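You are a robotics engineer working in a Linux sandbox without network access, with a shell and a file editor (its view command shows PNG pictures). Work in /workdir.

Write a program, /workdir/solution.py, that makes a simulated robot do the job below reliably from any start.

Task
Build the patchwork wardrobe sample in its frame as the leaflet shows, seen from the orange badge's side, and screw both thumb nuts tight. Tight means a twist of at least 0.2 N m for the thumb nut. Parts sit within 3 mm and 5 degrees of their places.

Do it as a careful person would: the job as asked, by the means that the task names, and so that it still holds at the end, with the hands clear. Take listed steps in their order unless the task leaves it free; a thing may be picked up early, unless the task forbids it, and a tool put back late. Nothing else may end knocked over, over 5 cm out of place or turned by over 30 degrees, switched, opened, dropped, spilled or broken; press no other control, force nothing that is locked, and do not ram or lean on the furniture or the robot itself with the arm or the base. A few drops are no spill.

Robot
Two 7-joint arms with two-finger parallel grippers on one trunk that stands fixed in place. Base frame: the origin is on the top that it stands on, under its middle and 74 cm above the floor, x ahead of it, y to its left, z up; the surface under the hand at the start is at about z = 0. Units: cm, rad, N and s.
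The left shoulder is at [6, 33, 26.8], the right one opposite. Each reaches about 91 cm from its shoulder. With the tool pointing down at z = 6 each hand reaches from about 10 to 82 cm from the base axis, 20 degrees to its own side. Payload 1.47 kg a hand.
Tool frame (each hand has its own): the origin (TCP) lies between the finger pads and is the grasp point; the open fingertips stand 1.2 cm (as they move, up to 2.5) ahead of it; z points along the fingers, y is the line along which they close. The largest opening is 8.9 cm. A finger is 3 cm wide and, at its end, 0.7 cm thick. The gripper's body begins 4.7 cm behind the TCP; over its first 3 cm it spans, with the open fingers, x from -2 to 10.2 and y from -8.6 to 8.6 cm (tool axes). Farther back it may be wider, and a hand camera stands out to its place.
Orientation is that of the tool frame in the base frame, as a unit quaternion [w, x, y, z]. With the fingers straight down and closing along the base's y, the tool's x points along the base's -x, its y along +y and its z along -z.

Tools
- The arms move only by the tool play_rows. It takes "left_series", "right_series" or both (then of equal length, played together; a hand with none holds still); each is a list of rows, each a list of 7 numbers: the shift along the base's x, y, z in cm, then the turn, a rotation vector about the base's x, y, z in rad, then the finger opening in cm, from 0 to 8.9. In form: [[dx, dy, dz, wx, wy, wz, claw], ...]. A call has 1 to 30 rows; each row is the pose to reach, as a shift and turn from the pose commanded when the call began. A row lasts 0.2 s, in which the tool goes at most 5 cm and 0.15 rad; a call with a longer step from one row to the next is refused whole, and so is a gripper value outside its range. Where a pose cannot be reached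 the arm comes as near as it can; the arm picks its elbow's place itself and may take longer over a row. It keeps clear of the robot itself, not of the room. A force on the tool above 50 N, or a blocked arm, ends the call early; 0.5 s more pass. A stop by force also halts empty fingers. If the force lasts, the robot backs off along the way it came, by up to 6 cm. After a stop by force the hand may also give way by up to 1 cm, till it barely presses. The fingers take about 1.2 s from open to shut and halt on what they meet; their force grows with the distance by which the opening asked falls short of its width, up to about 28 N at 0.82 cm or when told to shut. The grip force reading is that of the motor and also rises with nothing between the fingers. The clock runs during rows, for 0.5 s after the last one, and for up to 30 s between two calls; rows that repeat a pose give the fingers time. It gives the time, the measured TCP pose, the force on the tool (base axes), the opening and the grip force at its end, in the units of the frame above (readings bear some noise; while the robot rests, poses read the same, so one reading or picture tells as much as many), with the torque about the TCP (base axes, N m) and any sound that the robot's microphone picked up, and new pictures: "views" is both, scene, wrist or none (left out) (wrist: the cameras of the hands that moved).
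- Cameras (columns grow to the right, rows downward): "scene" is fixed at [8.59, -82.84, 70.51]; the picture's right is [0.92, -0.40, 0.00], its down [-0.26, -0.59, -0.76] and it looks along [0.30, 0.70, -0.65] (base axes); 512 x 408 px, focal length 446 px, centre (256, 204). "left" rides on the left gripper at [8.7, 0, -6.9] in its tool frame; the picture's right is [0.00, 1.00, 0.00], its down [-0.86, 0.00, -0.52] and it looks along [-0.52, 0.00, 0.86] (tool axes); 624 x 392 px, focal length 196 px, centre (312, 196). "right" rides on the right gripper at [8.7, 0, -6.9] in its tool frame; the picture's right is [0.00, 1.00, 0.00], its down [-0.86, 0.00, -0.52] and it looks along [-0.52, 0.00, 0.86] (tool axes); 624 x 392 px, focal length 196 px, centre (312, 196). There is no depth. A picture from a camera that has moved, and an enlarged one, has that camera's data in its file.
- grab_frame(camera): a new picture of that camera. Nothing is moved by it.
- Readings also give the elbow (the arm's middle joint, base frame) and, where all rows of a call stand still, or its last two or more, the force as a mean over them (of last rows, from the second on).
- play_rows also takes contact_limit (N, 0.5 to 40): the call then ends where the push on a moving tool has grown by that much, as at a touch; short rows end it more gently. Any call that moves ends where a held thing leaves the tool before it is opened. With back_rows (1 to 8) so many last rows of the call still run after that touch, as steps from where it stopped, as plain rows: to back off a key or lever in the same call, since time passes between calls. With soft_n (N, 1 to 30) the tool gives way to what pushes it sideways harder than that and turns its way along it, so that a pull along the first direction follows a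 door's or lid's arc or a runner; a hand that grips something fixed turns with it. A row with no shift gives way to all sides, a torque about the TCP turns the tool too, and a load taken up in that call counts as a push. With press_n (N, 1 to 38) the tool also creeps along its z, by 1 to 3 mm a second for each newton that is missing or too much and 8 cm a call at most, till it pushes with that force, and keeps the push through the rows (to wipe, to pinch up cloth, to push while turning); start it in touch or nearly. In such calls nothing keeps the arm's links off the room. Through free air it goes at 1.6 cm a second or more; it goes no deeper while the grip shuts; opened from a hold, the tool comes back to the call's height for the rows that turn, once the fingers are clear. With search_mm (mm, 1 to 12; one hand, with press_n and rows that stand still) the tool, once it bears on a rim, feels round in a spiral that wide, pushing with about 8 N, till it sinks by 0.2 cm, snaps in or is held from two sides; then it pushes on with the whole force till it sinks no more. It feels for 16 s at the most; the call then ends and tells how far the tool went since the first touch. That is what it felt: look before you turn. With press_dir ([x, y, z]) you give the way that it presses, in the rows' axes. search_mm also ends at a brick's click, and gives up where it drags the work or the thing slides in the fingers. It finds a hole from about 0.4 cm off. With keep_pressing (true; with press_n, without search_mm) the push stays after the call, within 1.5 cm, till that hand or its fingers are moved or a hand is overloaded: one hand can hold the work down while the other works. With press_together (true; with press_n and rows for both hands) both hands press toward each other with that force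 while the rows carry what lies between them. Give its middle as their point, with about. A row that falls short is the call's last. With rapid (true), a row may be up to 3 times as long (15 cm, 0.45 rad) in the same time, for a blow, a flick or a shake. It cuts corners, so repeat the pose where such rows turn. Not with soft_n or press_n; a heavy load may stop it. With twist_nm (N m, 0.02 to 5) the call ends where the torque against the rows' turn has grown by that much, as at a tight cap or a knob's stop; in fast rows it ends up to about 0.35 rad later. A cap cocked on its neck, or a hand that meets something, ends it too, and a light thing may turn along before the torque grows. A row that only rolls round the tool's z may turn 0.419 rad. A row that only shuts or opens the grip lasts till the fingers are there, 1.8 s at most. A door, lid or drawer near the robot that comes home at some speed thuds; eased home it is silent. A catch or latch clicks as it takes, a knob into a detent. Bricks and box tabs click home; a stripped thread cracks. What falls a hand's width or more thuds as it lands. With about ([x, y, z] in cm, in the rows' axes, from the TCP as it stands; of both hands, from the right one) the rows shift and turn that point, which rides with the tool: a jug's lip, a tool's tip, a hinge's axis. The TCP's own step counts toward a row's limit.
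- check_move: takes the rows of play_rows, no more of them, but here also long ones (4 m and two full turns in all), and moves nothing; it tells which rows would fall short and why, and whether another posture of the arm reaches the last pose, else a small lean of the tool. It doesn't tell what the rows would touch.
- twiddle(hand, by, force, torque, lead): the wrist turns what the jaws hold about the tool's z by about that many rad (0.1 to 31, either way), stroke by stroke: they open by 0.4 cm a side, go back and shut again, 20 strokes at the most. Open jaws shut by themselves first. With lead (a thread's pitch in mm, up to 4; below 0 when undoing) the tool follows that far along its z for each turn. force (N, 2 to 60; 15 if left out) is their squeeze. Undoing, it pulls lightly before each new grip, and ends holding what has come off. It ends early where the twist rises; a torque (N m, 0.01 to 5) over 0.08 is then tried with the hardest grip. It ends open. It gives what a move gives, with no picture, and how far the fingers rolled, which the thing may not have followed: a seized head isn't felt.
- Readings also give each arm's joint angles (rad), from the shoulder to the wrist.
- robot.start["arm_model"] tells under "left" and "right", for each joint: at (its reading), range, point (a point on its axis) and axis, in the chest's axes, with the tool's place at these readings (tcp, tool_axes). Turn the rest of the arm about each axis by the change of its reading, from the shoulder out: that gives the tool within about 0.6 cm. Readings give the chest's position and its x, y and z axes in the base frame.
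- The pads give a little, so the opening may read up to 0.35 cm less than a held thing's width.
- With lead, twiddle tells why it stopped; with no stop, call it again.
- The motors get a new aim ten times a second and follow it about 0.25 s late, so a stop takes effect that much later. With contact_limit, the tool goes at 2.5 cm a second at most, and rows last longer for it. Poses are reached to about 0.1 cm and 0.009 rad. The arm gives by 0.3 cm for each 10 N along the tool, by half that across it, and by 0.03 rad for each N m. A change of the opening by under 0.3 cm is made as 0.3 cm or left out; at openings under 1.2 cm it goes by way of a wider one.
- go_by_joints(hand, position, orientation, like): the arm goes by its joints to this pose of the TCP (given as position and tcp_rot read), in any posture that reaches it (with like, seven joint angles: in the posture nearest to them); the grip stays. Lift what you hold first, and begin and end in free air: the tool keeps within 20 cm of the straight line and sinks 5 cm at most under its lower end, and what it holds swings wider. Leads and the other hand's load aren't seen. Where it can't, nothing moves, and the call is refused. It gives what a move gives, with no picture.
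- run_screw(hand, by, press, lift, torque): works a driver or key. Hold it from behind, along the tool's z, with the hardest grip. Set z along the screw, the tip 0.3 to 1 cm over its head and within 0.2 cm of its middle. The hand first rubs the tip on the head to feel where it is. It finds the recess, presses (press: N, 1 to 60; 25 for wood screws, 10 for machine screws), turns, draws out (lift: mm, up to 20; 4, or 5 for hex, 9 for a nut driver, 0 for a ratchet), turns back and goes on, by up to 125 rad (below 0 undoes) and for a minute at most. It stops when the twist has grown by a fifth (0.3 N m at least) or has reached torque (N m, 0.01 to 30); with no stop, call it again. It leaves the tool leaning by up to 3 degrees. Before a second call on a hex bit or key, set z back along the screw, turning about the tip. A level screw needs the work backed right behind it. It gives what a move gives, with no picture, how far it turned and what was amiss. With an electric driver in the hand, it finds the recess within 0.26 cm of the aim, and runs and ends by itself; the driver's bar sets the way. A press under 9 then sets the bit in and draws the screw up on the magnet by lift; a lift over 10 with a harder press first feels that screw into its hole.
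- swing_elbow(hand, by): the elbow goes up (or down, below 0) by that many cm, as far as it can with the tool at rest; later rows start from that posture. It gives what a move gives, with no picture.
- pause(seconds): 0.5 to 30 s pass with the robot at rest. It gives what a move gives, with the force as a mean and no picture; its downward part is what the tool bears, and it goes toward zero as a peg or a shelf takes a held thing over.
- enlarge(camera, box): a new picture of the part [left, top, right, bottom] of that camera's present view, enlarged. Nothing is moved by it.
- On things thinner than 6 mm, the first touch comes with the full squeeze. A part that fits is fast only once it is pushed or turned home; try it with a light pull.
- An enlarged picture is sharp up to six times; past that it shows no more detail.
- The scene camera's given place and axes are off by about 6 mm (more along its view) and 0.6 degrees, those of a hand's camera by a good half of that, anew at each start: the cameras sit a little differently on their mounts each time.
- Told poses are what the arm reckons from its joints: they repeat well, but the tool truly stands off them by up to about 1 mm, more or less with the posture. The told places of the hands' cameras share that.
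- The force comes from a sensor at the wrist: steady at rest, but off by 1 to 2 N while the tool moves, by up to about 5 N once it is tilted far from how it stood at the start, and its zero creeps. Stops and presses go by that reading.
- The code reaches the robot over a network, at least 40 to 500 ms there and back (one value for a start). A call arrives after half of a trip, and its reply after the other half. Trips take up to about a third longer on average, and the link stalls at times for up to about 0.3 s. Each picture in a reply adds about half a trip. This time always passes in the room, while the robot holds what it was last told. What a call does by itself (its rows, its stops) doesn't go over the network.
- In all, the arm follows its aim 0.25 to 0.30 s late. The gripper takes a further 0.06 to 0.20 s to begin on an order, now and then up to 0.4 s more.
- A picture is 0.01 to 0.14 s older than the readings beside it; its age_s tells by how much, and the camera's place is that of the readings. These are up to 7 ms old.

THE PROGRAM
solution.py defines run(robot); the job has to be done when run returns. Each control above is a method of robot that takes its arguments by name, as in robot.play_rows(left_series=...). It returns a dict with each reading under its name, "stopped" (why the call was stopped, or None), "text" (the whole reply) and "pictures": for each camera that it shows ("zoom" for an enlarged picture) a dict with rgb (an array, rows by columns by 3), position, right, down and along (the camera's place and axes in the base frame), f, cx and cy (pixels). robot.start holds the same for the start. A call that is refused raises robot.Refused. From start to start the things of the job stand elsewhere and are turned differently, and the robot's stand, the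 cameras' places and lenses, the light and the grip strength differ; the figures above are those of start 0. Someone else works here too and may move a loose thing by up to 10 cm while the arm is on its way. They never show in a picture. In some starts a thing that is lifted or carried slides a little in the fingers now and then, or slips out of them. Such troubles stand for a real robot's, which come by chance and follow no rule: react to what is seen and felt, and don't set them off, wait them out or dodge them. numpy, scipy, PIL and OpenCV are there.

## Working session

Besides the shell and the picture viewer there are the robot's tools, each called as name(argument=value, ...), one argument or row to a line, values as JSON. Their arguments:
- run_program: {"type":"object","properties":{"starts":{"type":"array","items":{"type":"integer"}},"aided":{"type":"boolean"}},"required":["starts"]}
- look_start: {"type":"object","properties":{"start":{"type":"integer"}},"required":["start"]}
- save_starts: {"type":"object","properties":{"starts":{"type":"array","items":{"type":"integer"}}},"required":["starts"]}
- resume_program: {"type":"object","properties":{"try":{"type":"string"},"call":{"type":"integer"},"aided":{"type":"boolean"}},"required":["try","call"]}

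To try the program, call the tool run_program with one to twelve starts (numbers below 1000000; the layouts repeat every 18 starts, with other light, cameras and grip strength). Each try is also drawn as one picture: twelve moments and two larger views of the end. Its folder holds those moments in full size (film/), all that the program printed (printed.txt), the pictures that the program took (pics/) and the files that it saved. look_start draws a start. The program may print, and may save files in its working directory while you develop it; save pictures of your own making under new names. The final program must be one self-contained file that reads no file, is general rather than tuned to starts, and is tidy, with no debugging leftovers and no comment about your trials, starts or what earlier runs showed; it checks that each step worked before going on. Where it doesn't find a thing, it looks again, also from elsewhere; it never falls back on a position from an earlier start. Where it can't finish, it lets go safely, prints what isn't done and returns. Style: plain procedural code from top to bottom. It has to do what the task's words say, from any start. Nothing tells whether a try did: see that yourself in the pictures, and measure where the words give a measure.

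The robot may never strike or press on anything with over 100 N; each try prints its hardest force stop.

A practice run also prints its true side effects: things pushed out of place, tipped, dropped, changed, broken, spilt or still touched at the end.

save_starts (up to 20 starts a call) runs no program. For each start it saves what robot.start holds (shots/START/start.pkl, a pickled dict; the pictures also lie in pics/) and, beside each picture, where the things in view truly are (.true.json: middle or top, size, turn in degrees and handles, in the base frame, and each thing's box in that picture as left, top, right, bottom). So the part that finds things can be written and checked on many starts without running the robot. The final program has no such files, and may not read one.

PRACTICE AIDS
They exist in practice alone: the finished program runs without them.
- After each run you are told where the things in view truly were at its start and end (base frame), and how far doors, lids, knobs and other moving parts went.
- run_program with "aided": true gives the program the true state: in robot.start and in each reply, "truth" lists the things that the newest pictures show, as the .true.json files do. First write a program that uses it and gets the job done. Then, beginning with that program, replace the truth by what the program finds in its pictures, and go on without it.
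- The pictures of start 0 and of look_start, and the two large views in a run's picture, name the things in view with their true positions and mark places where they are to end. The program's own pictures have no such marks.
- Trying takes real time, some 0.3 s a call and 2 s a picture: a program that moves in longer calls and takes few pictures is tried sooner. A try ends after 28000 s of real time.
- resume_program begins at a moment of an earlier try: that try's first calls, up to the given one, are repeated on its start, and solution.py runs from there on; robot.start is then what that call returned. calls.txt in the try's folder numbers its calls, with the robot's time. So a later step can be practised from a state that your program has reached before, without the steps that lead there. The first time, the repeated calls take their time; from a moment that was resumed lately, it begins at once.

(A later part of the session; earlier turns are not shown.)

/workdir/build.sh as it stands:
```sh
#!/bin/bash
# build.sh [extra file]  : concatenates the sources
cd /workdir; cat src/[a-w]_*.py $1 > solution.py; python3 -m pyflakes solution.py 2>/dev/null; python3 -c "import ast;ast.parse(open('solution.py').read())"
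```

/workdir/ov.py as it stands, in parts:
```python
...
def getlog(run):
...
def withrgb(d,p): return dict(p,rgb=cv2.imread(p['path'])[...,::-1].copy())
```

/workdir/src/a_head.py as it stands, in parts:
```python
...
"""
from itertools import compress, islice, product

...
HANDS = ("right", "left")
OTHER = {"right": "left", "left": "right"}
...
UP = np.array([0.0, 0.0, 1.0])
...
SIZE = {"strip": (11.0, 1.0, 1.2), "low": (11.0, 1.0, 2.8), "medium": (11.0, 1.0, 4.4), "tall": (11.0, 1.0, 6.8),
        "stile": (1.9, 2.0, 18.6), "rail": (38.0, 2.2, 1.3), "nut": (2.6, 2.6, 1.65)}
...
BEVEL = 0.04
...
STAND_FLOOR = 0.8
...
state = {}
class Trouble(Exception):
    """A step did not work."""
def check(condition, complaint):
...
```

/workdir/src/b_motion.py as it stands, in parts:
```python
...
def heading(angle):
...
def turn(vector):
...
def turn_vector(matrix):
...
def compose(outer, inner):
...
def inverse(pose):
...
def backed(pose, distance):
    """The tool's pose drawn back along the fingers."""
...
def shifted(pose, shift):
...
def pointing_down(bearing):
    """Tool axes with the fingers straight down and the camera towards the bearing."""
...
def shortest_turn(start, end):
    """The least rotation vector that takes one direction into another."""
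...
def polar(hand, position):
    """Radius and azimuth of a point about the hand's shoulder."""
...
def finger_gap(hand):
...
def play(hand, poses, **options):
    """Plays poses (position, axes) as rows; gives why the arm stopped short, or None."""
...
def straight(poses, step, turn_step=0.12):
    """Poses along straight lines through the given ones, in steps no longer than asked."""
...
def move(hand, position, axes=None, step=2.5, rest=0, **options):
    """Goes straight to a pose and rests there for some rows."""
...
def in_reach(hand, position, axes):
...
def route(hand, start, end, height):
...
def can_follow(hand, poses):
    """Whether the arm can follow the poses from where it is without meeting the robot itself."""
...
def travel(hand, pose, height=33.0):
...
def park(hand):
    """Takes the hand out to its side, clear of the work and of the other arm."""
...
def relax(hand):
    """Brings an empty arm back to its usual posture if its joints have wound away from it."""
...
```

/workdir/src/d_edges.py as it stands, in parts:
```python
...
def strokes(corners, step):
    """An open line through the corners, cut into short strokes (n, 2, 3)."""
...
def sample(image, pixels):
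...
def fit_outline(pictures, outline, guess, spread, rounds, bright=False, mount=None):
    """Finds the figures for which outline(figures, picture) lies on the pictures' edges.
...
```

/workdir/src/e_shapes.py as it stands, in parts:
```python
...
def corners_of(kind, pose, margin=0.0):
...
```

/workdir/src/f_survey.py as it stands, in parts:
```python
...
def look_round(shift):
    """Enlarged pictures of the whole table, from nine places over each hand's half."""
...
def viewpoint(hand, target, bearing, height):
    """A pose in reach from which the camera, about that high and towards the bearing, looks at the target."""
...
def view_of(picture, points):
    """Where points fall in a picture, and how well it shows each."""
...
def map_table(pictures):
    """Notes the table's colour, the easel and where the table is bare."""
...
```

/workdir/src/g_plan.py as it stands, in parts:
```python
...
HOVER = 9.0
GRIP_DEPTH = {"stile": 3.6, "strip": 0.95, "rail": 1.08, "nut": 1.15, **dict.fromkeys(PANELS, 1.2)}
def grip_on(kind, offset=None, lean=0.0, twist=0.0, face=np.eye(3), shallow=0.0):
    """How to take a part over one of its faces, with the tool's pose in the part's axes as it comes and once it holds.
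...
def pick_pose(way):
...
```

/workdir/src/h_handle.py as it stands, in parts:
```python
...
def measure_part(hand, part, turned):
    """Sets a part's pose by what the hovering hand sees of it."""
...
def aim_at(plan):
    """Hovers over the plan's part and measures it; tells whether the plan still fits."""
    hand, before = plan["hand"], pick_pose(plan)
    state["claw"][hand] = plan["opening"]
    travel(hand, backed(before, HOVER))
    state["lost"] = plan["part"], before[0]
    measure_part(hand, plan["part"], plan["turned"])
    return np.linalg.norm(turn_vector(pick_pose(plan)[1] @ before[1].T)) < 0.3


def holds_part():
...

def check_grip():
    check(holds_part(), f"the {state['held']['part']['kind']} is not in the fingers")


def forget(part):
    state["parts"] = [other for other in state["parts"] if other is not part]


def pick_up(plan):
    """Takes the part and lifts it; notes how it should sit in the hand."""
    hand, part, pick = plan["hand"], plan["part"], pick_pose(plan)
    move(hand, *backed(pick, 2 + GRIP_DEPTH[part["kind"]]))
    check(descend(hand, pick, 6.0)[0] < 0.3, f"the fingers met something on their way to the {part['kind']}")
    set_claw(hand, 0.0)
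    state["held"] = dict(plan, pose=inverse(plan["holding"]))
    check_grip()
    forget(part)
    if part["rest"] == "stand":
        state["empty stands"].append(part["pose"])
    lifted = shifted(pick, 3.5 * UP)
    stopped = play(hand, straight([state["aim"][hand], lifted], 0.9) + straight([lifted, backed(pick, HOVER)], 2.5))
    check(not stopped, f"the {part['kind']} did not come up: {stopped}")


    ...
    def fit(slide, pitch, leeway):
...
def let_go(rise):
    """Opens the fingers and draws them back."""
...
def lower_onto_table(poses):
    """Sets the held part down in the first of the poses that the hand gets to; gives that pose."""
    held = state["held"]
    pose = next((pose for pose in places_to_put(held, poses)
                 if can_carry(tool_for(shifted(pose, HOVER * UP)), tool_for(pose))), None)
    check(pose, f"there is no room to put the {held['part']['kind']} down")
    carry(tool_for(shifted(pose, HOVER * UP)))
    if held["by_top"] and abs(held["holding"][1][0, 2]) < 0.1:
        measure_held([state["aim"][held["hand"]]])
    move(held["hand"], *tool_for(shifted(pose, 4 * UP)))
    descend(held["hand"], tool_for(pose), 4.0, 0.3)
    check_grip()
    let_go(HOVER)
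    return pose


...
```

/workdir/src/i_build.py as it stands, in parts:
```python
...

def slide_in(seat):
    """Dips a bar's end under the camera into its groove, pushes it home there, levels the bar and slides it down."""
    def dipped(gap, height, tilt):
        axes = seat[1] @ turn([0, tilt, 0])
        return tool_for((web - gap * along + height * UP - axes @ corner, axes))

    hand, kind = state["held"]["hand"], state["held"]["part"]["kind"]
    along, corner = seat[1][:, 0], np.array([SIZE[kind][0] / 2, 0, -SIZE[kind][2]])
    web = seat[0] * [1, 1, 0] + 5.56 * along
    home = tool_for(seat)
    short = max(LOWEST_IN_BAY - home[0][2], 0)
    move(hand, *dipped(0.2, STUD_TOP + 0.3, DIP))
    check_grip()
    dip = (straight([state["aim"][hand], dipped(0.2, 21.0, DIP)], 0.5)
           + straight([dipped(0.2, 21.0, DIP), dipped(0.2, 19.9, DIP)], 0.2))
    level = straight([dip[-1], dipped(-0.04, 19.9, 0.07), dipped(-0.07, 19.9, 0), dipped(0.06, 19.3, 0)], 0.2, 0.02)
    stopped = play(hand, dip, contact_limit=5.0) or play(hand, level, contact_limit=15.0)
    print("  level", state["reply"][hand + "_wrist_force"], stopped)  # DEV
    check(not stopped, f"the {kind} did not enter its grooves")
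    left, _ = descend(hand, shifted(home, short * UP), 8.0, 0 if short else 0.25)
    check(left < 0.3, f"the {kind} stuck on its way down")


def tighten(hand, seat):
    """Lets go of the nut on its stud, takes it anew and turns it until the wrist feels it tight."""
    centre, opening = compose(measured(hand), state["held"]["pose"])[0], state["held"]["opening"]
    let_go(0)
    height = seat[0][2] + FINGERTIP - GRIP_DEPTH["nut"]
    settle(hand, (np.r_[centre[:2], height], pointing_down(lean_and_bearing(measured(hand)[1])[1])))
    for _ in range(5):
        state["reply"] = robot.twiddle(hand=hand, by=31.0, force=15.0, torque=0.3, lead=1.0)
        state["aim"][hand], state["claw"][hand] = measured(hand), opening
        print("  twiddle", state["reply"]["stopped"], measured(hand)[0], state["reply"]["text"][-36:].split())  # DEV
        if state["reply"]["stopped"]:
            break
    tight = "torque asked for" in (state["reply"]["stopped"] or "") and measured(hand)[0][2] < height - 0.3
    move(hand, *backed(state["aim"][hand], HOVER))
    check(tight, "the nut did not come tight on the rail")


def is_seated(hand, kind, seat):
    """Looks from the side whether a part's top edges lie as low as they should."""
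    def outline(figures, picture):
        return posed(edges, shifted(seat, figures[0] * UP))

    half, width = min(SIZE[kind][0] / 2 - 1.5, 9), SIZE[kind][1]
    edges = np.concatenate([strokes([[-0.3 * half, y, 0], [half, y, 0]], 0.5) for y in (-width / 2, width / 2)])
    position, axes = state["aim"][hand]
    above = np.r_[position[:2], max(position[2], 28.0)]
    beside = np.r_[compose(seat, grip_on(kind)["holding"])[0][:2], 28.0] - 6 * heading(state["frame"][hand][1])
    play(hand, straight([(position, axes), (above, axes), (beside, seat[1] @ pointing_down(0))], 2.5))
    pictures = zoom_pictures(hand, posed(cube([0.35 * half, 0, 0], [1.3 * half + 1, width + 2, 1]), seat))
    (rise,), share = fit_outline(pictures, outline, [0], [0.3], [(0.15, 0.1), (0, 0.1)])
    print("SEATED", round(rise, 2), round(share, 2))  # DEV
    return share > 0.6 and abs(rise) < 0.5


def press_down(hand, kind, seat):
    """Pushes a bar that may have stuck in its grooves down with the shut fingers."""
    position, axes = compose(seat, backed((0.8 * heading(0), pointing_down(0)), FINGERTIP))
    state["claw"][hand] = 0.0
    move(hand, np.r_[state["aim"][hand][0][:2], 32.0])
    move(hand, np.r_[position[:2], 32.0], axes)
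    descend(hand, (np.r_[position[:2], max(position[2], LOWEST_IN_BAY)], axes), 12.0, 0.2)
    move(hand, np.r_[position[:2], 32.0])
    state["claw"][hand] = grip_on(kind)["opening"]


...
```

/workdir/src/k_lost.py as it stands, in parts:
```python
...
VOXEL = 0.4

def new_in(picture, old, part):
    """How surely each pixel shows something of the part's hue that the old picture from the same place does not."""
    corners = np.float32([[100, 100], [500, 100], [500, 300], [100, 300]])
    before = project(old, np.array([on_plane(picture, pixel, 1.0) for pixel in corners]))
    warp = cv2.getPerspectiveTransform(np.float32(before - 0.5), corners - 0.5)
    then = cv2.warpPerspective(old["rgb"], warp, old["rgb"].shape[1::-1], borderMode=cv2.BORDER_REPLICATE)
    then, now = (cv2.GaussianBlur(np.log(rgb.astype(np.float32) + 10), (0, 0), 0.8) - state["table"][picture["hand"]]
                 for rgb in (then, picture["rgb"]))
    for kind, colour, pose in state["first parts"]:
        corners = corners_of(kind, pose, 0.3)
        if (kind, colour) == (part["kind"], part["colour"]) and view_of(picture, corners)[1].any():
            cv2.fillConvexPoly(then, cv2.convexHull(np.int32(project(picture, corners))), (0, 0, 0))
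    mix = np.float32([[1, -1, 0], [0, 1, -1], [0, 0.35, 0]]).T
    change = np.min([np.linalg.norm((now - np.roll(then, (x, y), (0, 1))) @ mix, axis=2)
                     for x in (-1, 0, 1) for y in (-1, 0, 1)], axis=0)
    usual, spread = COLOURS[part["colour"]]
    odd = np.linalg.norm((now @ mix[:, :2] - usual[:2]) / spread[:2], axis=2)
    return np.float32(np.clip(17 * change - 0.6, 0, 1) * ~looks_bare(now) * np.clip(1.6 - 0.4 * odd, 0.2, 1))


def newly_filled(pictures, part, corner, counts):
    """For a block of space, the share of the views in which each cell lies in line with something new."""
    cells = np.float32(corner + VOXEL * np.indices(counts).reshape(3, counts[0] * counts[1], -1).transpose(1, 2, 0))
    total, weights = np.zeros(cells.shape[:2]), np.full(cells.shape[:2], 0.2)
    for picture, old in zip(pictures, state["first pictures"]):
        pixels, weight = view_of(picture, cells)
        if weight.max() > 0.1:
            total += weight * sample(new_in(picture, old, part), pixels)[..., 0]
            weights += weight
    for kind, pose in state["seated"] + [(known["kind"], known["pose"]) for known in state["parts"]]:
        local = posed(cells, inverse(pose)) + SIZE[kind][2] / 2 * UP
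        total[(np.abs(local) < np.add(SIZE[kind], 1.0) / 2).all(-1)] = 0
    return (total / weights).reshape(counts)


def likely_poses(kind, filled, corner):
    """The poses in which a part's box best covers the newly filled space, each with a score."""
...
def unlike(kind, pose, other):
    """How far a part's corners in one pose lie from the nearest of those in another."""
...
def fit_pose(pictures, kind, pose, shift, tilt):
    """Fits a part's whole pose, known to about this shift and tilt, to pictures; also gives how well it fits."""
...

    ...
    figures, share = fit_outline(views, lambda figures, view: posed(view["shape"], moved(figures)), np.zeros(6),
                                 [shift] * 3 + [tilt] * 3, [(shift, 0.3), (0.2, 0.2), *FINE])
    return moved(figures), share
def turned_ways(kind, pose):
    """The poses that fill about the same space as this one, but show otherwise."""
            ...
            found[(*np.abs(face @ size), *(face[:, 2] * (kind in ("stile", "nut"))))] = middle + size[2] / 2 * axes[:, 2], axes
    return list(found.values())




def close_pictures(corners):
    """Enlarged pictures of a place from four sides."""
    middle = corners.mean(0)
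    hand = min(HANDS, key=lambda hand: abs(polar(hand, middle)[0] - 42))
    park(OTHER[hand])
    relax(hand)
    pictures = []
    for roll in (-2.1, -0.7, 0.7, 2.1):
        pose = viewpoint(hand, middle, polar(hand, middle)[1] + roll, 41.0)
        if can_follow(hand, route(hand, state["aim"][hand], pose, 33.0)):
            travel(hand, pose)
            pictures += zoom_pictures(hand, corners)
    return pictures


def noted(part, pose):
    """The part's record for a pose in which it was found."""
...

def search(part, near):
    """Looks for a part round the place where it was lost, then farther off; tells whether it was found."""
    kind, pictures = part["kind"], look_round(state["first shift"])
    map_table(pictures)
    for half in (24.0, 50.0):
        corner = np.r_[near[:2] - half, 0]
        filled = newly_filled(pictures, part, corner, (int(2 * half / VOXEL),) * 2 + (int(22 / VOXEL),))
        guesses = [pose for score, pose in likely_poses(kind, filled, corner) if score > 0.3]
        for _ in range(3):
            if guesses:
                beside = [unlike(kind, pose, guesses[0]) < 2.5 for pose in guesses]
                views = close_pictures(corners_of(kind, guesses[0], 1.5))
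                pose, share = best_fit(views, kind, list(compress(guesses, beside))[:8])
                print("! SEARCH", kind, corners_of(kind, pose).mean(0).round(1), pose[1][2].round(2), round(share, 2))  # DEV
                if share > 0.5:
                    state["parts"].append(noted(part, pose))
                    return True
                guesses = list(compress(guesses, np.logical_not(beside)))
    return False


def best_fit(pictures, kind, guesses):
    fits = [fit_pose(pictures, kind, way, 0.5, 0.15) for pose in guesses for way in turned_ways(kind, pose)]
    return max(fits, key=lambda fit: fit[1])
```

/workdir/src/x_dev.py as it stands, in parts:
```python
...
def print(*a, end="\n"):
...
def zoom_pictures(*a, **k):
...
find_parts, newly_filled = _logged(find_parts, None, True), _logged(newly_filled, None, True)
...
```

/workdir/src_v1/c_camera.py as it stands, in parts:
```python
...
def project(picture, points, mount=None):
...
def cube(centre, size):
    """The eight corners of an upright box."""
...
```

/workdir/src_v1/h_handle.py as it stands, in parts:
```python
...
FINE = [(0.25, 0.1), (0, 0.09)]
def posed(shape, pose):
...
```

```bash
cd /workdir; python3 - <<'E'
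import re
def sub(f,a,b,n=1):
    s=open(f).read(); assert s.count(a)>=1,(f,a); open(f,'w').write(s.replace(a,b) if n==0 else s.replace(a,b,n))
f='src/i_build.py'
sub(f,'''    """Dips a bar's end under the camera into its groove, pushes it home there, levels the bar and slides it down."""
''','''    """Dips a bar's end under the camera into its groove, pushes it home there, levels the bar and slides it down.

    Tells whether the bar was felt to stand on its seat; the lowest ones glide the last of the way by themselves.
    """
''')
sub(f,'''    check(left < 0.3, f"the {kind} stuck on its way down")
''','''    check(left < 0.3, f"the {kind} stuck on its way down")
    return not short and left > -0.15 and holds_part()
''')
s=open(f).read()
a=s.index('def is_seated'); b=s.index('def press_down')
s=s[:a]+'''def is_seated(hand, kind, seat):
    """Looks from the front whether a bar's top edges lie as low as they should."""
    def outline(figures, picture):
        return posed(edges, shifted(seat, figures[0] * UP))

    edges = np.concatenate([strokes([[-1.2, y, 0], [4, y, 0]], 0.5) for y in (BEVEL - 0.5, 0.5 - BEVEL)])
    position, axes = state["aim"][hand]
    above = np.r_[position[:2], max(position[2], 28.0)]
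    beside = np.r_[compose(seat, grip_on(kind)["holding"])[0][:2], 28.0] - 10 * heading(state["frame"][hand][1])
    play(hand, straight([(position, axes), (above, axes), (beside, seat[1] @ pointing_down(0))], 2.5))
    pictures = zoom_pictures(hand, posed(cube([1.4, 0, 0], [6.2, 3, 1]), seat))
    (rise,), share = fit_outline(pictures, outline, [0], [0.3], [(0.15, 0.15), (0, 0.15)])
    print("SEATED", round(rise, 2), round(share, 2))  # DEV
    return share > 0.6 and abs(rise) < 0.5


'''+s[b:]
s=s.replace('''        let_go(0)
        check(is_seated(hand, kind, seat), "the rail does not lie on the posts")
''','''        let_go(HOVER)
''')
s=s.replace('''        try:
            slide_in(seat)
        except Trouble:
            if holds_part():
                raise
        let_go(0)
        if not is_seated(hand, kind, seat):
''','''        try:
            felt = slide_in(seat)
        except Trouble:
            felt = False
            if holds_part():
                raise
        let_go(max(28.0 - state["aim"][hand][0][2], 0))
        if not (felt or is_seated(hand, kind, seat)):
''')
open(f,'w').write(s)

f='src/h_handle.py'
sub(f,'''    """Hovers over the plan's part and measures it; tells whether the plan still fits."""
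''','''    """Comes down over the plan's part, measuring it on the way; tells whether the plan still fits."""
''')
sub(f,'''    measure_part(hand, plan["part"], plan["turned"])
    return np.linalg.norm(turn_vector(pick_pose(plan)[1] @ before[1].T)) < 0.3
''','''    for distance in (2 + GRIP_DEPTH[plan["part"]["kind"]], 1 + GRIP_DEPTH[plan["part"]["kind"]]):
        measure_part(hand, plan["part"], plan["turned"])
        if np.linalg.norm(turn_vector(pick_pose(plan)[1] @ before[1].T)) > 0.3:
            return False
        move(hand, *backed(pick_pose(plan), distance))
    return True
''')
sub(f,'''    move(hand, *backed(pick, 2 + GRIP_DEPTH[part["kind"]]))
    check(descend''','''    check(descend''')
sub(f,'''    check_grip()
    forget(part)
''','''    check_grip()
    forget(part)
    if part["kind"] == "strip" and abs(finger_gap(hand) - plan["width"]) > 0.12:
        state["parts"].append(noted(part, lying_flat("strip", compose(part["pose"], (0 * UP, turn([np.pi / 2, 0, 0]))))))
        state["lost"] = None
        let_go(HOVER)
        raise Trouble("the strip lies on another side than it seemed")
''')

f='src/k_lost.py'
s=open(f).read()
s=s.replace('''def new_in(picture, old, part):''','''def covered_by(picture, things):
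    """Which pixels the boxes of these parts, each given as (kind, pose), cover."""
    mask = np.zeros(picture["rgb"].shape[:2], np.float32)
    for kind, pose in things:
        corners = corners_of(kind, pose, 0.25)
        if view_of(picture, corners)[1].any():
            cv2.fillConvexPoly(mask, cv2.convexHull(np.int32(project(picture, corners))), 1)
    return mask


def new_in(picture, old, part):''')
s=s.replace('''    for kind, colour, pose in state["first parts"]:
        corners = corners_of(kind, pose, 0.3)
        if (kind, colour) == (part["kind"], part["colour"]) and view_of(picture, corners)[1].any():
            cv2.fillConvexPoly(then, cv2.convexHull(np.int32(project(picture, corners))), (0, 0, 0))
''','''    alike = [(kind, pose) for kind, colour, pose in state["first parts"] if (kind, colour) == (part["kind"], part["colour"])]
    then[covered_by(picture, alike) > 0] = 0
''')
s=s.replace('''    for picture, old in zip(pictures, state["first pictures"]):
        pixels, weight = view_of(picture, cells)
        if weight.max() > 0.1:
''','''    known = state["seated"] + [(other["kind"], other["pose"]) for other in state["parts"] if other["colour"] == part["colour"]]
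    for picture, old in zip(pictures, state["first pictures"]):
        pixels, weight = view_of(picture, cells)
        if weight.max() > 0.1:
            weight *= 1 - sample(covered_by(picture, known), pixels)[..., 0]
''')
s=s.replace('''    for kind, pose in state["seated"] + [(known["kind"], known["pose"]) for known in state["parts"]]:
        local = posed(cells, inverse(pose)) + SIZE[kind][2] / 2 * UP
        total[(np.abs(local) < np.add(SIZE[kind], 1.0) / 2).all(-1)] = 0
''','')
s=s.replace('''                                 [shift] * 3 + [tilt] * 3, [(shift, 0.3), (0.2, 0.2), *FINE])''',
'''                                 np.r_[shift * np.ones(3), tilt * np.ones(3)], [(np.max(shift), 0.3), (0.2, 0.2), *FINE])''')
s=s.replace('''    return list(found.values())




''','''    return list(found.values())


def lying_flat(kind, pose):
    """The nearest pose in which a part rests with a face on the table; an upright stile does so in its stand."""
    upward = max((*pose[1].T, *-pose[1].T), key=lambda axis: axis[2])
    axes = turn(shortest_turn(upward, UP)) @ pose[1]
    corners = corners_of(kind, (0 * UP, axes))
    floor = STAND_FLOOR * (kind == "stile" and axes[2, 2] > 0.5)
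    return np.r_[(corners_of(kind, pose) - corners).mean(0)[:2], floor - corners[:, 2].min()], axes


def best_fit(pictures, kind, guesses):
    """The pose near any of the guesses that suits the pictures best, and how well; lying flat is the likelier."""
    ways = [way for pose in guesses for way in turned_ways(kind, pose)]
    flat = [fit_pose(pictures, kind, lying_flat(kind, way), [0.7, 0.7, 0.03], [0.003, 0.003, 0.15]) for way in ways]
    return max(flat + [(pose, share - 0.08) for pose, share in (fit_pose(pictures, kind, way, 0.5, 0.15) for way in ways)],
               key=lambda fit: fit[1])


''')
s=s[:s.rindex('def best_fit')].rstrip()+'\n\n\n'
s=s.replace('''def close_pictures(corners):
    """Enlarged pictures of a place from four sides."""
    middle = corners.mean(0)
    hand = min(HANDS, key=lambda hand: abs(polar(hand, middle)[0] - 42))
    park(OTHER[hand])
    relax(hand)
    pictures = []
    for roll in (-2.1, -0.7, 0.7, 2.1):
        pose = viewpoint(hand, middle, polar(hand, middle)[1] + roll, 41.0)
        if can_follow(hand, route(hand, state["aim"][hand], pose, 33.0)):
            travel(hand, pose)
            pictures += zoom_pictures(hand, corners)
    return pictures
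''','''def close_pictures(corners):
    """Enlarged pictures of a place from several sides."""
    middle, pictures = corners.mean(0), []
    for hand in sorted(HANDS, key=lambda hand: abs(polar(hand, middle)[0] - 42)):
        if len(pictures) < 3:
            park(OTHER[hand])
            relax(hand)
            for roll in (-2.1, -0.7, 0.7, 2.1):
                pose = viewpoint(hand, middle, polar(hand, middle)[1] + roll, 41.0)
                if in_reach(hand, *pose) and can_follow(hand, route(hand, state["aim"][hand], pose, 33.0)):
                    travel(hand, pose)
                    pictures += zoom_pictures(hand, corners)
    return pictures
''')
open(f,'w').write(s)
E
cat t23.py; python3 - <<'E'
import sys; sys.path.insert(0,'/workdir')
from ov import *
for r in ('022_start57','022_start60','022_start61'):
    d,L=getlog(r)
    print(r,[(e['call'],len(e['pictures'])) for e in L if e['tag']=='best_fit'])
E
```

```text
from t19 import *
ims=[]; sel=[int(a) for a in sys.argv[1:]]
for n,(d,first,prev,e) in enumerate(drops()):
    if sel and n not in sel: continue
    state.update(e['state']); A,B=pics(d,first),pics(d,e)
    state['table'],corner,_=pickle.load(open(f'/tmp/F{n}.pkl','rb')); state['first pictures']=A; t=time.time()
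    part=e['part']; kind=part['kind']; part['first pose']=part['position'],turn(part['angle']*UP)
    F=newly_filled(B,part,corner,(120,120,50)); t1=time.time()-t
    C=likely_poses(kind,F,corner); t2=time.time()-t; R=[]
    for sc,pose in C[:5]:
        m=corners_of(kind,pose).mean(0); V=sorted(B,key=lambda p:-view_of(p,m[None])[1][0])[:8]
        for q in turned_ways(kind,pose):
            f,share=fit_pose(V,kind,q,.5,.15); R.append((share+sc,share,sc,f,V))
    R.sort(key=lambda r:-r[0]); _,share,sc,f,V=R[0]
    print(n,kind,corners_of(kind,f).mean(0).round(1),'up',f[1][2].round(2),len(C),[(round(float(r[1]),2),round(float(r[2]),2)) for r in R[:4]],f"{t1:.0f} {t2:.0f} {time.time()-t:.0f}")
    p=V[0]; ends=project(p,posed(part_seen_from(kind,(p['position']-f[0])@f[1]),f)); c=ends.mean((0,1))
    k=2.5 if kind!='rail' else 1; im=draw(p,ends,k); im=cv2.getRectSubPix(im,(310,310),tuple((c*k).tolist())); cv2.putText(im,f"{n} {e['step'][:2]} {share:.2f}",(3,14),0,.5,(255,255,0),1); ims.append(im)
mont(ims,5,'/tmp/a.png',1)
022_start57 [(383, 2), (395, 4), (497, 1)]
022_start60 [(330, 1)]
022_start61 [(332, 4), (415, 2), (537, 3)]
```

```bash
cd /workdir; cat > t24.py <<'E'
# replay logged searches:  t24.py RUN...
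from ov import *
for r in sys.argv[1:]:
    d,L=getlog(r); first=[withrgb(d,p) for p in [e for e in L if e['tag']=='find_parts'][0]['pictures']]
    for e in L:
        if e['tag']=='newly_filled':
            state.update(e['state']); state['first pictures']=first; S=[withrgb(d,p) for p in e['pictures']]; _,part,corner,counts=e['args']; t=time.time()
            C=likely_poses(part['kind'],newly_filled(S,part,corner,counts),corner)
            print(r,e['call'],part['kind'],'cands',[(round(float(s),2),corners_of(part['kind'],p).mean(0).round(1).tolist()) for s,p in C[:3]],round(time.time()-t))
        if e['tag']=='best_fit':
            P=[withrgb(d,p) for p in e['pictures']]; _,kind,G=e['args']; m=corners_of(kind,G[0]).mean(0)
            V=sorted(S,key=lambda p:-view_of(p,m[None])[1][0])[:4]
            for Q in (P,P+V):
                t=time.time(); pose,share=best_fit(Q,kind,G); print('   ',e['call'],len(Q),corners_of(kind,pose).mean(0).round(2),pose[1][2].round(2),round(share,2),round(time.time()-t))
E
timeout 570 python3 t24.py 022_start57 022_start60 022_start61
```

```text
022_start57 374 strip cands [(0.66, [34.7, 23.6, 0.5]), (0.66, [34.4, 23.6, 0.5]), (0.66, [34.5, 22.4, 0.7])] 3
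    383 2 [ 11.97 -13.26   6.69] [-0.91  0.41 -0.02] 0.23 1
    383 6 [ 12.53 -13.08   7.48] [ 0.91  0.01 -0.42] 0.2 2
    395 4 [34.47 23.55  0.46] [ 0.  0. -1.] 0.54 2
    395 8 [34.78 23.49  0.73] [-0.03  0.88 -0.47] 0.53 4
022_start57 490 strip cands [(0.47, [40.7, 15.4, 15.1]), (0.47, [42.3, 2.7, 5.5]), (0.47, [42.0, 6.1, 1.5])] 4
    497 1 [ 11.55 -15.65   0.58] [-0.  0.  1.] 0.98 1
    497 5 [ 11.53 -15.31   0.98] [-0.05 -0.02  1.  ] 0.62 3
022_start60 323 strip cands [(0.19, [35.8, 16.8, 12.8]), (0.19, [35.8, 17.2, 11.9]), (0.19, [35.8, 16.9, 13.4])] 3
    330 1 [ 10.32 -20.97   0.58] [-0. -0. -1.] 0.9 1
    330 5 [ 10.17 -21.04   0.59] [-0.  0. -1.] 0.83 3
022_start61 318 strip cands [(0.54, [40.7, 2.1, 12.1]), (0.52, [40.7, 0.9, 12.0]), (0.5, [40.5, 2.2, 12.4])] 4
    332 4 [10.33  6.03  0.59] [-0.  0.  1.] 0.74 2
    332 8 [10.33  6.05  0.61] [-0.  0.  1.] 0.76 4
022_start61 406 strip cands [(0.8, [18.3, -10.5, 0.7]), (0.8, [18.4, -10.4, 0.7]), (0.79, [18.4, -10.4, 0.9])] 3
    415 2 [ 18.35 -10.25   0.58] [ 0. -0.  1.] 0.92 1
    415 6 [ 18.37 -10.34   0.71] [ 0. -0. -1.] 0.64 3
022_start61 525 strip cands [(0.88, [17.0, 12.1, 0.7]), (0.85, [17.0, 12.1, 0.9]), (0.85, [17.1, 12.1, 0.8])] 3
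    537 3 [17.11 12.03  0.61] [ 0. -0.  1.] 0.74 2
    537 7 [17.11 12.06  0.63] [ 0. -0.  1.] 0.74 3
```

```bash
cd /workdir; python3 - <<'E'
f='src/k_lost.py'
s=open(f).read()
s=s.replace('''def new_in(picture, old, part):
    """How surely each pixel shows something of the part's hue that the old picture from the same place does not."""''',
'''def new_in(picture, old, colour, blanked):
    """How surely each pixel shows something of this colour that the old picture, with some parts blanked, does not."""''')
s=s.replace('''    alike = [(kind, pose) for kind, colour, pose in state["first parts"] if (kind, colour) == (part["kind"], part["colour"])]
    then[covered_by(picture, alike) > 0] = 0
''','''    then[covered_by(picture, blanked) > 0] = 0
''')
s=s.replace('COLOURS[part["colour"]]\n    odd','COLOURS[colour]\n    odd')
s=s.replace('''    known = state["seated"] + [(other["kind"], other["pose"]) for other in state["parts"] if other["colour"] == part["colour"]]
''','''    alike, explained = [], list(state["seated"])
    explained += [(other["kind"], other["pose"]) for other in state["parts"] if other["colour"] == part["colour"]]
    for kind, colour, pose in state["first parts"]:
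        if all(np.linalg.norm(pose[0] - other["pose"][0]) > 1 for other in state["parts"]):
            (alike if (kind, colour) == (part["kind"], part["colour"]) else explained).append((kind, pose))
''')
s=s.replace('covered_by(picture, known)','covered_by(picture, explained)').replace('new_in(picture, old, part)','new_in(picture, old, part["colour"], alike)')
a=s.index('def search')
s=s[:a]+'''def search(part, near):
    """Looks for a part round the place where it was lost, then farther off; tells whether it was found."""
    kind, pictures = part["kind"], look_round(state["first shift"])
    map_table(pictures)
    tried, best, best_share = [], None, 0.45
    for half in (24.0, 50.0):
        corner = np.r_[near[:2] - half, 0]
        filled = newly_filled(pictures, part, corner, (int(2 * half / VOXEL),) * 2 + (int(22 / VOXEL),))
        guesses = [pose for score, pose in likely_poses(kind, filled, corner) if score > 0.3]
        for _ in range(3):
            guesses = [pose for pose in guesses if all(unlike(kind, pose, other) > 3 for other in tried)]
            if guesses and best_share < 0.65:
                tried.append(guesses[0])
                views = close_pictures(corners_of(kind, guesses[0], 1.5))
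                pose, share = best_fit(views, kind, [pose for pose in guesses if unlike(kind, pose, guesses[0]) < 3][:8])
                print("! SEARCH", kind, corners_of(kind, pose).mean(0).round(1), pose[1][2].round(2), round(share, 2))  # DEV
                if share > best_share:
                    best, best_share = pose, share
        if best:
            state["parts"].append(noted(part, best))
            return True
    return False


'''
open(f,'w').write(s)
s=open('src/a_head.py').read().replace('compress, ',''); open('src/a_head.py','w').write(s)
E
sed -i 's/for Q in (P,P+V)/for Q in (P,)/' t24.py; timeout 570 python3 t24.py 022_start57 | grep cands; ./build.sh src/x_dev.py
```

```text
022_start57 374 strip cands [(0.56, [35.5, 23.0, 4.3]), (0.56, [35.6, 23.3, 4.2]), (0.55, [35.5, 22.9, 4.1])] 5
022_start57 490 strip cands [(0.48, [42.3, 2.6, 5.3]), (0.47, [41.9, 6.0, 1.5]), (0.47, [41.9, 6.6, 1.5])] 6
```

run_program(
  starts=[57,61,63,64],
)

```text
start 57: the program ran to its end; ended at 1719 s after 744 calls; force stops 0; side effects: none; picture: runs/023_start57/film.png
truly, at the start (base frame, cm): grooved stile middle [41.4, 34.9, 10.6], turned -104.0 degrees; grooved stile middle [38.8, -53.3, 10.6], turned -57.0 degrees; tall panel middle [43.9, 23.1, 4.0], turned -90.0 degrees; trim strip middle [14.1, 10.3, 0.6], turned -74.0 degrees; medium panel middle [21.8, -34.1, 2.8], turned -95.0 degrees; trim strip middle [23.7, -6.8, 0.6], turned -46.0 degrees; low panel middle [17.5, -44.5, 1.4], turned -6.0 degrees; medium panel middle [39.1, 23.1, 2.8], turned -90.0 degrees; trim strip middle [11.4, -15.6, 0.6], turned -21.0 degrees; tall panel middle [31.4, -35.0, 4.0], turned -95.0 degrees; trim strip middle [16.9, -2.4,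 0.6], turned -90.0 degrees; low panel middle [27.3, 38.3, 1.4], turned 71.0 degrees; medium panel middle [34.3, 23.1, 2.8], turned -90.0 degrees; trim strip middle [20.5, 11.1, 0.6], turned 87.0 degrees; low panel middle [24.7, 23.0, 2.0], turned -90.0 degrees; trim strip middle [52.4, -3.7, 0.6], turned -26.0 degrees
truly, at the end (base frame, cm): grooved stile middle [40.5, 0.0, 11.6], turned -90.0 degrees; grooved stile middle [40.5, -11.9, 11.6], turned -90.0 degrees; tall panel middle [40.5, 5.9, 7.4], turned 90.0 degrees; medium panel middle [40.5, 6.0, 14.2], turned -90.0 degrees; trim strip middle [40.6, -18.0, 9.0], turned 90.0 degrees; medium panel middle [40.6, -5.9, 6.2], turned -90.0 degrees; trim strip middle [40.6, -18.0, 13.0], turned 90.0 degrees; tall panel middle [40.6, -6.0, 13.0], turned -90.0 degrees; trim strip middle [40.6, -6.0, 17.0], turned -90.0 degrees; low panel middle [40.6, -6.0, 19.0], turned 90.0 degrees; medium panel middle [40.5, -17.9, 6.2], turned -90.0 degrees; trim strip middle [40.6, -5.9, 9.0], turned -90.0 degrees; low panel middle [40.6, -18.0, 11.0], turned -90.0 degrees; trim strip middle [40.6, 6.0, 17.0], turned -90.0 degrees; tall panel middle [40.6, -17.9, 17.0], turned -90.0 degrees; top rail middle [40.6, -5.9, 21.2], turned -90.0 degrees
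[744] left 0 []

start 61: the program ran to its end; ended at 1834 s after 1108 calls; force stops 0; side effects: pd tall pink is still touched; picture: runs/023_start61/film.png
truly, at the start (base frame, cm): grooved stile middle [51.9, 34.3, 10.6], turned -82.0 degrees; grooved stile middle [38.8, -55.1, 10.6], turned -72.0 degrees; tall panel middle [52.6, 22.5, 4.0], turned -74.0 degrees; trim strip middle [17.2, 16.8, 0.6], turned -69.0 degrees; medium panel middle [28.5, -40.7, 2.8], turned -92.0 degrees; trim strip middle [22.7, 1.8, 0.6], turned -113.0 degrees; low panel middle [17.1, -28.0, 1.4], turned -83.0 degrees; medium panel middle [48.0, 21.2, 2.8], turned -74.0 degrees; trim strip middle [23.1, -24.1, 0.6], turned -92.0 degrees; tall panel middle [38.1, -41.1, 4.0], turned -92.0 degrees; trim strip middle [54.9, -10.6, 0.6], turned -3.0 degrees; low panel middle [18.6, 37.8, 1.4], turned 177.0 degrees; medium panel middle [43.4, 19.8, 2.8], turned -74.0 degrees; low panel middle [34.2, 17.2, 2.0], turned -74.0 degrees; trim strip middle [10.4, 6.1, 0.6], turned 96.0 degrees; tall panel middle [33.3, -40.9, 4.0], turned -92.0 degrees
truly, at the end (base frame, cm): grooved stile middle [40.5, -5.0, 11.6], turned -90.0 degrees; grooved stile middle [40.5, -16.9, 11.6], turned -90.0 degrees; tall panel middle [40.6, 0.9, 7.4], turned 90.0 degrees; trim strip middle [40.6, 0.9, 11.4], turned -90.0 degrees; medium panel middle [40.5, 0.9, 14.2], turned 90.0 degrees; trim strip middle [40.6, -11.0, 17.0], turned 90.0 degrees; low panel middle [40.6, 1.0, 19.0], turned -90.0 degrees; medium panel middle [40.6, -11.0, 6.2], turned -89.0 degrees; trim strip middle [40.5, 1.0, 17.0], turned 90.0 degrees; tall panel middle [40.6, -11.0, 13.0], turned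 -90.0 degrees; trim strip middle [40.6, -11.0, 9.0], turned -90.0 degrees; low panel middle [40.6, -11.0, 19.0], turned -90.0 degrees; medium panel middle [40.5, -22.9, 6.2], turned -90.0 degrees; trim strip middle [40.6, -22.9, 9.0], turned -90.0 degrees; low panel middle [40.6, -22.9, 11.0], turned -90.0 degrees; trim strip middle [40.6, -22.9, 13.0], turned 90.0 degrees
[439] Mishap: the strip is not where it was seen
[516] ! SEARCH strip [ 5.  13.3  0.6] [ 0. -0.  1.] 0.75
[574] Mishap: the strip is not where it was seen
[646] ! SEARCH strip [20.1  0.4  0.5] [0. 1. 0.] 0.8
[649] !PLAN ('strip', 'brass', -1) left [20.7  0.4  0.5] 0.6 hand_over 1078.8
[663] ! OVER strip [ 0.07 -0.17  0.24] [-0.    0.01  0.01] [0.93 0.62 0.5  0.49 0.35]
[686] Mishap: the strip did not come up: stopped in row 7 (right hand): the held thing left the tool; the commanded pose is now the meas
[760] ! SEARCH strip [14.  -0.1  0.5] [ 0. -1. -0.] 0.75
[763] !PLAN ('strip', 'brass', -1) left [14.6 -0.1  0.5] 0.6 hand_over 1271.1
[774] Mishap: the left hand did not get to [38.  2. 38.]: stopped in row 12 (left hand): the held thing left the tool; the commanded pos
[849] ! SEARCH strip [23.   6.2  0.6] [-0. -0. -1.] 0.83
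[956] Mishap: the low did not come up: stopped in row 5 (right hand): the held thing left the tool; the commanded pose is now the measur
[1026] ! SEARCH low [23.  -5.7  1.4] [ 0.  0. -1.] 0.74
[1105] Mishap: there is no room to put the tall down
[1108] left 4 [('tall', 'red', -1), ('rail', 'metal', 0)]

start 63: the program ran to its end; ended at 1430 s after 941 calls; force stops 2, the hardest at 50 N; side effects: none; picture: runs/023_start63/film.png
truly, at the start (base frame, cm): grooved stile middle [35.4, 45.4, 10.6], turned -98.0 degrees; grooved stile middle [24.4, -41.7, 10.6], turned -97.0 degrees; tall panel middle [38.7, 27.5, 4.0], turned -90.0 degrees; trim strip middle [10.7, -2.4, 0.6], turned 102.0 degrees; medium panel middle [19.0, -29.6, 2.8], turned -92.0 degrees; medium panel middle [33.9, 27.5, 2.8], turned -90.0 degrees; trim strip middle [5.5, 12.0, 0.6], turned 84.0 degrees; tall panel middle [28.6, -30.0, 4.0], turned -92.0 degrees; trim strip middle [13.7, 9.2, 0.6], turned -7.0 degrees; low panel middle [9.3, 25.4, 1.4], turned 4.0 degrees; medium panel middle [29.1, 27.6, 2.8], turned -90.0 degrees; trim strip middle [15.3, -1.9, 0.6], turned -99.0 degrees; low panel middle [19.9, 41.8, 1.4], turned 40.0 degrees; trim strip middle [42.2, 12.6, 0.6], turned -133.0 degrees; tall panel middle [23.8, -29.8, 4.0], turned -92.0 degrees; top rail middle [21.6, -1.0, 0.7], turned -90.0 degrees
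truly, at the end (base frame, cm): grooved stile middle [30.5, 5.0, 11.6], turned -90.0 degrees; grooved stile middle [30.5, -7.0, 11.6], turned -90.0 degrees; tall panel middle [30.5, 11.0, 7.4], turned -90.0 degrees; medium panel middle [30.5, -1.0, 6.2], turned -90.0 degrees; trim strip middle [30.6, -12.9, 13.0], turned 90.0 degrees; medium panel middle [30.5, -12.9, 6.2], turned -90.0 degrees; trim strip middle [30.6, -12.9, 9.0], turned -90.0 degrees; low panel middle [30.5, -12.9, 11.0], turned 90.0 degrees; trim strip middle [30.5, 11.0, 11.4], turned 90.0 degrees; tall panel middle [46.4, 1.4, 0.5], turned 22.0 degrees; top rail middle [21.6, -1.0, 0.7], turned -90.0 degrees; thumb nut middle [50.0, 25.4, 0.9], turned -10.0 degrees; thumb nut middle [5.8, -18.3, 0.9], turned -154.0 degrees
[411] Mishap: the left hand did not get to [48.  1. 13.]: stopped in row 10 (left hand): the held thing left the tool; the commanded pos
[483] ! SEARCH low [32.3 52.6  0.5] [ 0. -1.  0.] 0.99
[486] !PLAN ('low', 'brown', -1) left [31.1 53.2  0.5] 0.9 hand_over 786.6
[499] ! OVER low [ 0.18 -0.12  0.07] [ 0.01  0.01 -0.01] [0.95 0.74 0.64 0.42 0.46]
[752] Mishap: the right hand did not get to [ 20. -12.  33.]: stopped in row 8 (right hand): the held thing left the tool; the commanded
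[815] Mishap: the left hand did not get to [48. -5. 34.]: stopped in row 15 (left hand): the force on the tool passed its limit at 50 N 
[817] Mishap: no part for the next step was found
[875] SURVEY missing [('tall', 'red')] [('rail', 0.48), ('nut', 0.33), ('nut', 0.33)]
[877] Mishap: no part for the next step was found
[935] SURVEY missing [('tall', 'red')] [('rail', 0.5), ('nut', 0.35), ('nut', 0.35)]
[937] Mishap: no part for the next step was found
[941] left 4 [('tall', 'red', -1), ('rail', 'metal', 0)]

start 64: the program ran to its end; ended at 1493 s after 719 calls; force stops 1, the hardest at 50 N; side effects: none; picture: runs/023_start64/film.png
truly, at the start (base frame, cm): grooved stile middle [38.9, 41.9, 10.6], turned -78.0 degrees; grooved stile middle [48.4, -47.6, 10.6], turned -77.0 degrees; tall panel middle [43.9, 29.6, 4.0], turned -89.0 degrees; trim strip middle [24.3, 3.9, 0.6], turned -74.0 degrees; medium panel middle [30.7, -35.6, 2.8], turned -82.0 degrees; trim strip middle [14.7, -2.1, 0.6], turned 141.0 degrees; low panel middle [20.8, -9.0, 1.4], turned -177.0 degrees; medium panel middle [39.1, 29.5, 2.8], turned -89.0 degrees; trim strip middle [49.0, -29.6, 0.6], turned -97.0 degrees; tall panel middle [40.2, -34.3, 4.0], turned -82.0 degrees; trim strip middle [49.5, 23.0, 0.6], turned 105.0 degrees; low panel middle [21.2, 45.7, 1.4], turned -144.0 degrees; medium panel middle [34.3, 29.4, 2.8], turned -89.0 degrees; trim strip middle [58.0, -15.4, 0.6], turned 34.0 degrees; low panel middle [11.5, 13.1, 1.4], turned 103.0 degrees; trim strip middle [54.6, 0.9, 0.6], turned -44.0 degrees
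truly, at the end (base frame, cm): grooved stile middle [40.5, 5.0, 11.6], turned -90.0 degrees; grooved stile middle [40.5, -6.9, 11.6], turned -90.0 degrees; tall panel middle [40.6, 10.9, 7.4], turned 90.0 degrees; trim strip middle [40.6, -1.0, 9.0], turned -90.0 degrees; medium panel middle [40.5, 11.0, 14.2], turned -90.0 degrees; trim strip middle [40.6, -1.0, 17.0], turned 90.0 degrees; low panel middle [40.6, 11.0, 19.0], turned 90.0 degrees; medium panel middle [40.6, -1.0, 6.2], turned -90.0 degrees; trim strip middle [40.5, 10.9, 11.4], turned -90.0 degrees; tall panel middle [40.6, -1.0, 13.0], turned -90.0 degrees; trim strip middle [40.6, -12.9, 13.0], turned 90.0 degrees; low panel middle [40.6, -1.0, 19.0], turned -90.0 degrees; medium panel middle [40.5, -13.0, 6.2], turned -90.0 degrees; trim strip middle [40.5, 11.0, 17.0], turned -90.0 degrees; low panel middle [40.6, -13.0, 11.0], turned -90.0 degrees; trim strip middle [40.6, -12.9, 9.0], turned 90.0 degrees
[206] Mishap: the fingers met something on their way to the medium
[276] ! SEARCH medium [39.3 29.6  2.8] [ 0.   -0.01  1.  ] 0.72
[281] !PLAN ('medium', 'red', 0) left [39.2 29.6  5. ] 1.2 set_in 395.7
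[719] left 0 []
```

```bash
cd /workdir; awk -F'[][]' '$2>=745' runs/023_start63/dev.txt | cut -c1-330; echo; awk -F'[][]' '$2>=195 && $2<=290' runs/023_start64/dev.txt | cut -c1-260
```

```text
[745] PART tall [ 0.17  0.04 -0.03  0.  ] [1.   0.74] table
[747] PART tall [ 0.01 -0.06 -0.05 -0.  ] [0.91 0.7 ] table
[749]   down -0.02 [-0.01  0.  ] [0.3, 0.2, 0.0] None
[752] SHORT [44.68 -2.01 37.03] [0.515, 0.077, 0.169, 1.543, -0.012, 1.525, 0.651] ['stopped in row 8 (right hand): the held thing left the tool; the commanded pose is now the measured one']
[752] Mishap: the right hand did not get to [ 20. -12.  33.]: stopped in row 8 (right hand): the held thing left the tool; the commanded pose is now the measured one
[815] SHORT [59.66 37.46 36.26] [-0.419, 0.187, 0.37, 1.454, -0.04, 1.459, -0.262] ['stopped in row 15 (left hand): the force on the tool passed its limit at 50 N (the readings are from after the stop); the commanded pose is now the measured one']
[815] Mishap: the left hand did not get to [48. -5. 34.]: stopped in row 15 (left hand): the force on the tool passed its limit at 50 N (the readings are from after the stop); the commanded pose is now the measured one
[817] Mishap: no part for the next step was found
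[875] SURVEY missing [('tall', 'red')] [('rail', 0.48), ('nut', 0.33), ('nut', 0.33)]
[876] RELAX left [-1.403, -0.162, 0.337, 1.653, 0.052, 1.642, -0.047] [877] [-0.302, -0.195, -0.616, 1.655, -0.119, 1.646, 0.103] None
[877] Mishap: no part for the next step was found
[935] SURVEY missing [('tall', 'red')] [('rail', 0.5), ('nut', 0.35), ('nut', 0.35)]
[936] RELAX right [-1.375, -0.154, -0.197, 1.653, -0.031, 1.642, 0.028] [937] [-0.641, -0.234, -0.806, 1.648, -0.169, 1.656, 0.154] None
[937] Mishap: no part for the next step was found
[941] left 4 [('tall', 'red', -1), ('rail', 'metal', 0)]

[200] PLAN ('medium', 'red', 0) left [39.2 29.6  5. ] 4.0 set_in 300.9
[202] PART medium [ 0.03 -0.12  0.05 -0.  ] [0.6  0.98] rack
[204] PART medium [-0.05 -0.01  0.08  0.  ] [0.6 1. ] rack
[206]   down 1.07 [0.02 0.07] [-0.5, 2.3, -0.8] stopped in row 5 (left hand): the force on the tool changed by as much
[206] Mishap: the fingers met something on their way to the medium
[276] ! SEARCH medium [39.3 29.6  2.8] [ 0.   -0.01  1.  ] 0.72
[277] RELAX right [-1.358, -0.155, -0.213, 1.651, -0.031, 1.642, 0.026] [278] [-0.637, -0.236, -0.81, 1.649, -0.173, 1.656, 0.152] None
[281] !PLAN ('medium', 'red', 0) left [39.2 29.6  5. ] 1.2 set_in 395.7
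[283] PART fallen medium [-0.1  -0.06  0.07] [ 0.01  0.01 -0.  ] 1.0
[285] PART fallen medium [-0.    0.03 -0.05] [-0.02  0.   -0.  ] 1.0
[287]   down -0.05 [0.01 0.01] [0.1, 0.0, -0.1] None
```

```bash
cd /workdir; awk -F'[][]' '($2>=430 && $2<=445) || ($2>=565 && $2<=580)|| ($2>=660 && $2<=690)|| ($2>=940 && $2<=960) || $2>1080' runs/023_start61/dev.txt | cut -c1-230
```

```text
[434] PLAN ('strip', 'brass', 1) right [10.2  6.3  1.2] 2.5 set_in 730.2
[437] PART strip [ 0.03 -0.23 -0.05 -0.  ] [0.91] table
[439] PART strip [ 1.21  0.2  -0.    0.06] [0.05] table
[439] Mishap: the strip is not where it was seen
[566]   down 5.57 [0.42 0.37] [0.2, -0.6, -0.1] stopped in row 5 (right hand): the arm was blocked (forearm on somethi
[569] RELAX right [-0.115, 0.864, 2.133, 1.583, -0.77, 1.977, 0.668] [570] [0.946, -0.152, 0.209, 1.648, 0.042, 1.648, -0.031] None
[572] PLAN ('strip', 'brass', -1) right [20.   0.   1.2] 1.1 set_in 959.3
[574] PART strip [ 0.19  0.44 -0.12  0.04] [0.58] table
[574] Mishap: the strip is not where it was seen
[663] ! OVER strip [ 0.07 -0.17  0.24] [-0.    0.01  0.01] [0.93 0.62 0.5  0.49 0.35]
[666]   over None [-0.4, 0.6, 1.0] [-0.5, -2.1, -1.9] 0.99
[672] HELD strip [-0.093  0.049  0.003  0.    -0.011 -0.002] 0.98 0.98
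[674]   down -0.1 [-0.04  0.04] [-0.1, -0.6, 1.0] stopped in row 15 (right hand): the force on the tool changed by as mu
[678] PLAN ('strip', 'brass', -1) right [14.   0.   1.2] 1.5 set_in 1141.2
[680] PART strip [ 0.    0.06 -0.05 -0.  ] [0.93] table
[682] PART strip [ 0.02 -0.04 -0.05 -0.  ] [0.86] table
[684]   down 0.04 [0.03 0.01] [0.2, -0.8, 0.2] None
[686] Mishap: the strip did not come up: stopped in row 7 (right hand): the held thing left the tool; the commanded pose is now the measured one
[947] PLAN ('low', 'white', 1) right [23.  -6.   2.8] 1.9 set_in 1504.8
[950] PART low [-0.08 -0.09  0.03 -0.01] [0.74 0.84] table
[952] PART low [-0.01  0.09 -0.   -0.  ] [0.88 1.  ] table
[954]   down -0.01 [0.02 0.01] [0.1, -0.4, 0.1] None
[956] Mishap: the low did not come up: stopped in row 5 (right hand): the held thing left the tool; the commanded pose is now the measured one
[1084] HELD low [ 0.06  -0.097  0.203 -0.     0.064 -0.003] 0.74 0.93
[1085] FRAME [ 0.02 -0.02] 1.0
[1088]   level [0.0, 0.0, -0.4] None
[1089]   down -0.01 [ 0.01 -0.05] [-0.4, 0.7, 3.1] None
[1097] PLAN ('tall', 'red', -1) right [ 33.2 -41.    7.4] 1.9 put_down 1750.7
[1099] PART tall [ 0.02  0.01  0.01 -0.01] [0.84 0.93] rack
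[1101] PART tall [ 0.01  0.06 -0.02  0.  ] [0.67 1.  ] rack
[1103]   down 0.03 [-0.02 -0.02] [0.1, -0.2, 0.1] None
[1105] Mishap: there is no room to put the tall down
[1108] left 4 [('tall', 'red', -1), ('rail', 'metal', 0)]
```

```bash
cd /workdir; grep -n -i "force\|stop\|block" runs/023_start63/calls.txt | head; grep -n -i "force\|stop\|block" runs/023_start64/calls.txt | head -5; grep -n "50 N\|blocked" runs/023*/dev.txt | cut -c1-200; sed -n 808,818p runs/023_start63/calls.txt; ls runs/023_start63/film; awk -F'[][]' '($2>=550 && $2<=567)' runs/023_start61/dev.txt | cut -c1-230
```

```text
runs/023_start61/dev.txt:127:[566]   down 5.57 [0.42 0.37] [0.2, -0.6, -0.1] stopped in row 5 (right hand): the arm was blocked (forearm on somethi
runs/023_start63/dev.txt:167:[685]   down 1.24 [0.03 0.03] [0.2, -0.8, 1.0] stopped in row 8 (left hand): the arm was blocked (forearm on somethin
runs/023_start63/dev.txt:187:[815] SHORT [59.66 37.46 36.26] [-0.419, 0.187, 0.37, 1.454, -0.04, 1.459, -0.262] ['stopped in row 15 (left hand): the force on the tool passed its limit at 50 N (the rea
runs/023_start63/dev.txt:188:[815] Mishap: the left hand did not get to [48. -5. 34.]: stopped in row 15 (left hand): the force on the tool passed its limit at 50 N (the readings are from after the st
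808 1292.0 s enlarge
809 1292.0 s enlarge
810 1294.7 s play_rows
811 1294.7 s enlarge
812 1294.8 s enlarge
813 1299.4 s check_move
814 1299.5 s check_move
815 1302.9 s play_rows
816 1303.7 s play_rows
817 1304.5 s play_rows
818 1305.3 s play_rows
00_0s.png
01_44s.png
02_93s.png
03_151s.png
04_217s.png
05_307s.png
06_489s.png
07_685s.png
08_894s.png
09_1047s.png
10_1225s.png
11_1430s.png
[551] PLAN ('strip', 'brass', -1) right [ 5.  13.3  1.2] 2.9 put_down 910.7
[554] PART strip [-0.11 -0.14 -0.1   0.  ] [1.] table
[556] PART strip [-0.06  0.01 -0.04  0.  ] [0.93] table
[558]   down 0.07 [0.03 0.03] [0.5, -0.8, 0.5] None
[564] HELD strip [-0.15   0.096  0.022 -0.     0.004 -0.003] 0.91 0.91
[566]   down 5.57 [0.42 0.37] [0.2, -0.6, -0.1] stopped in row 5 (right hand): the arm was blocked (forearm on somethi
```

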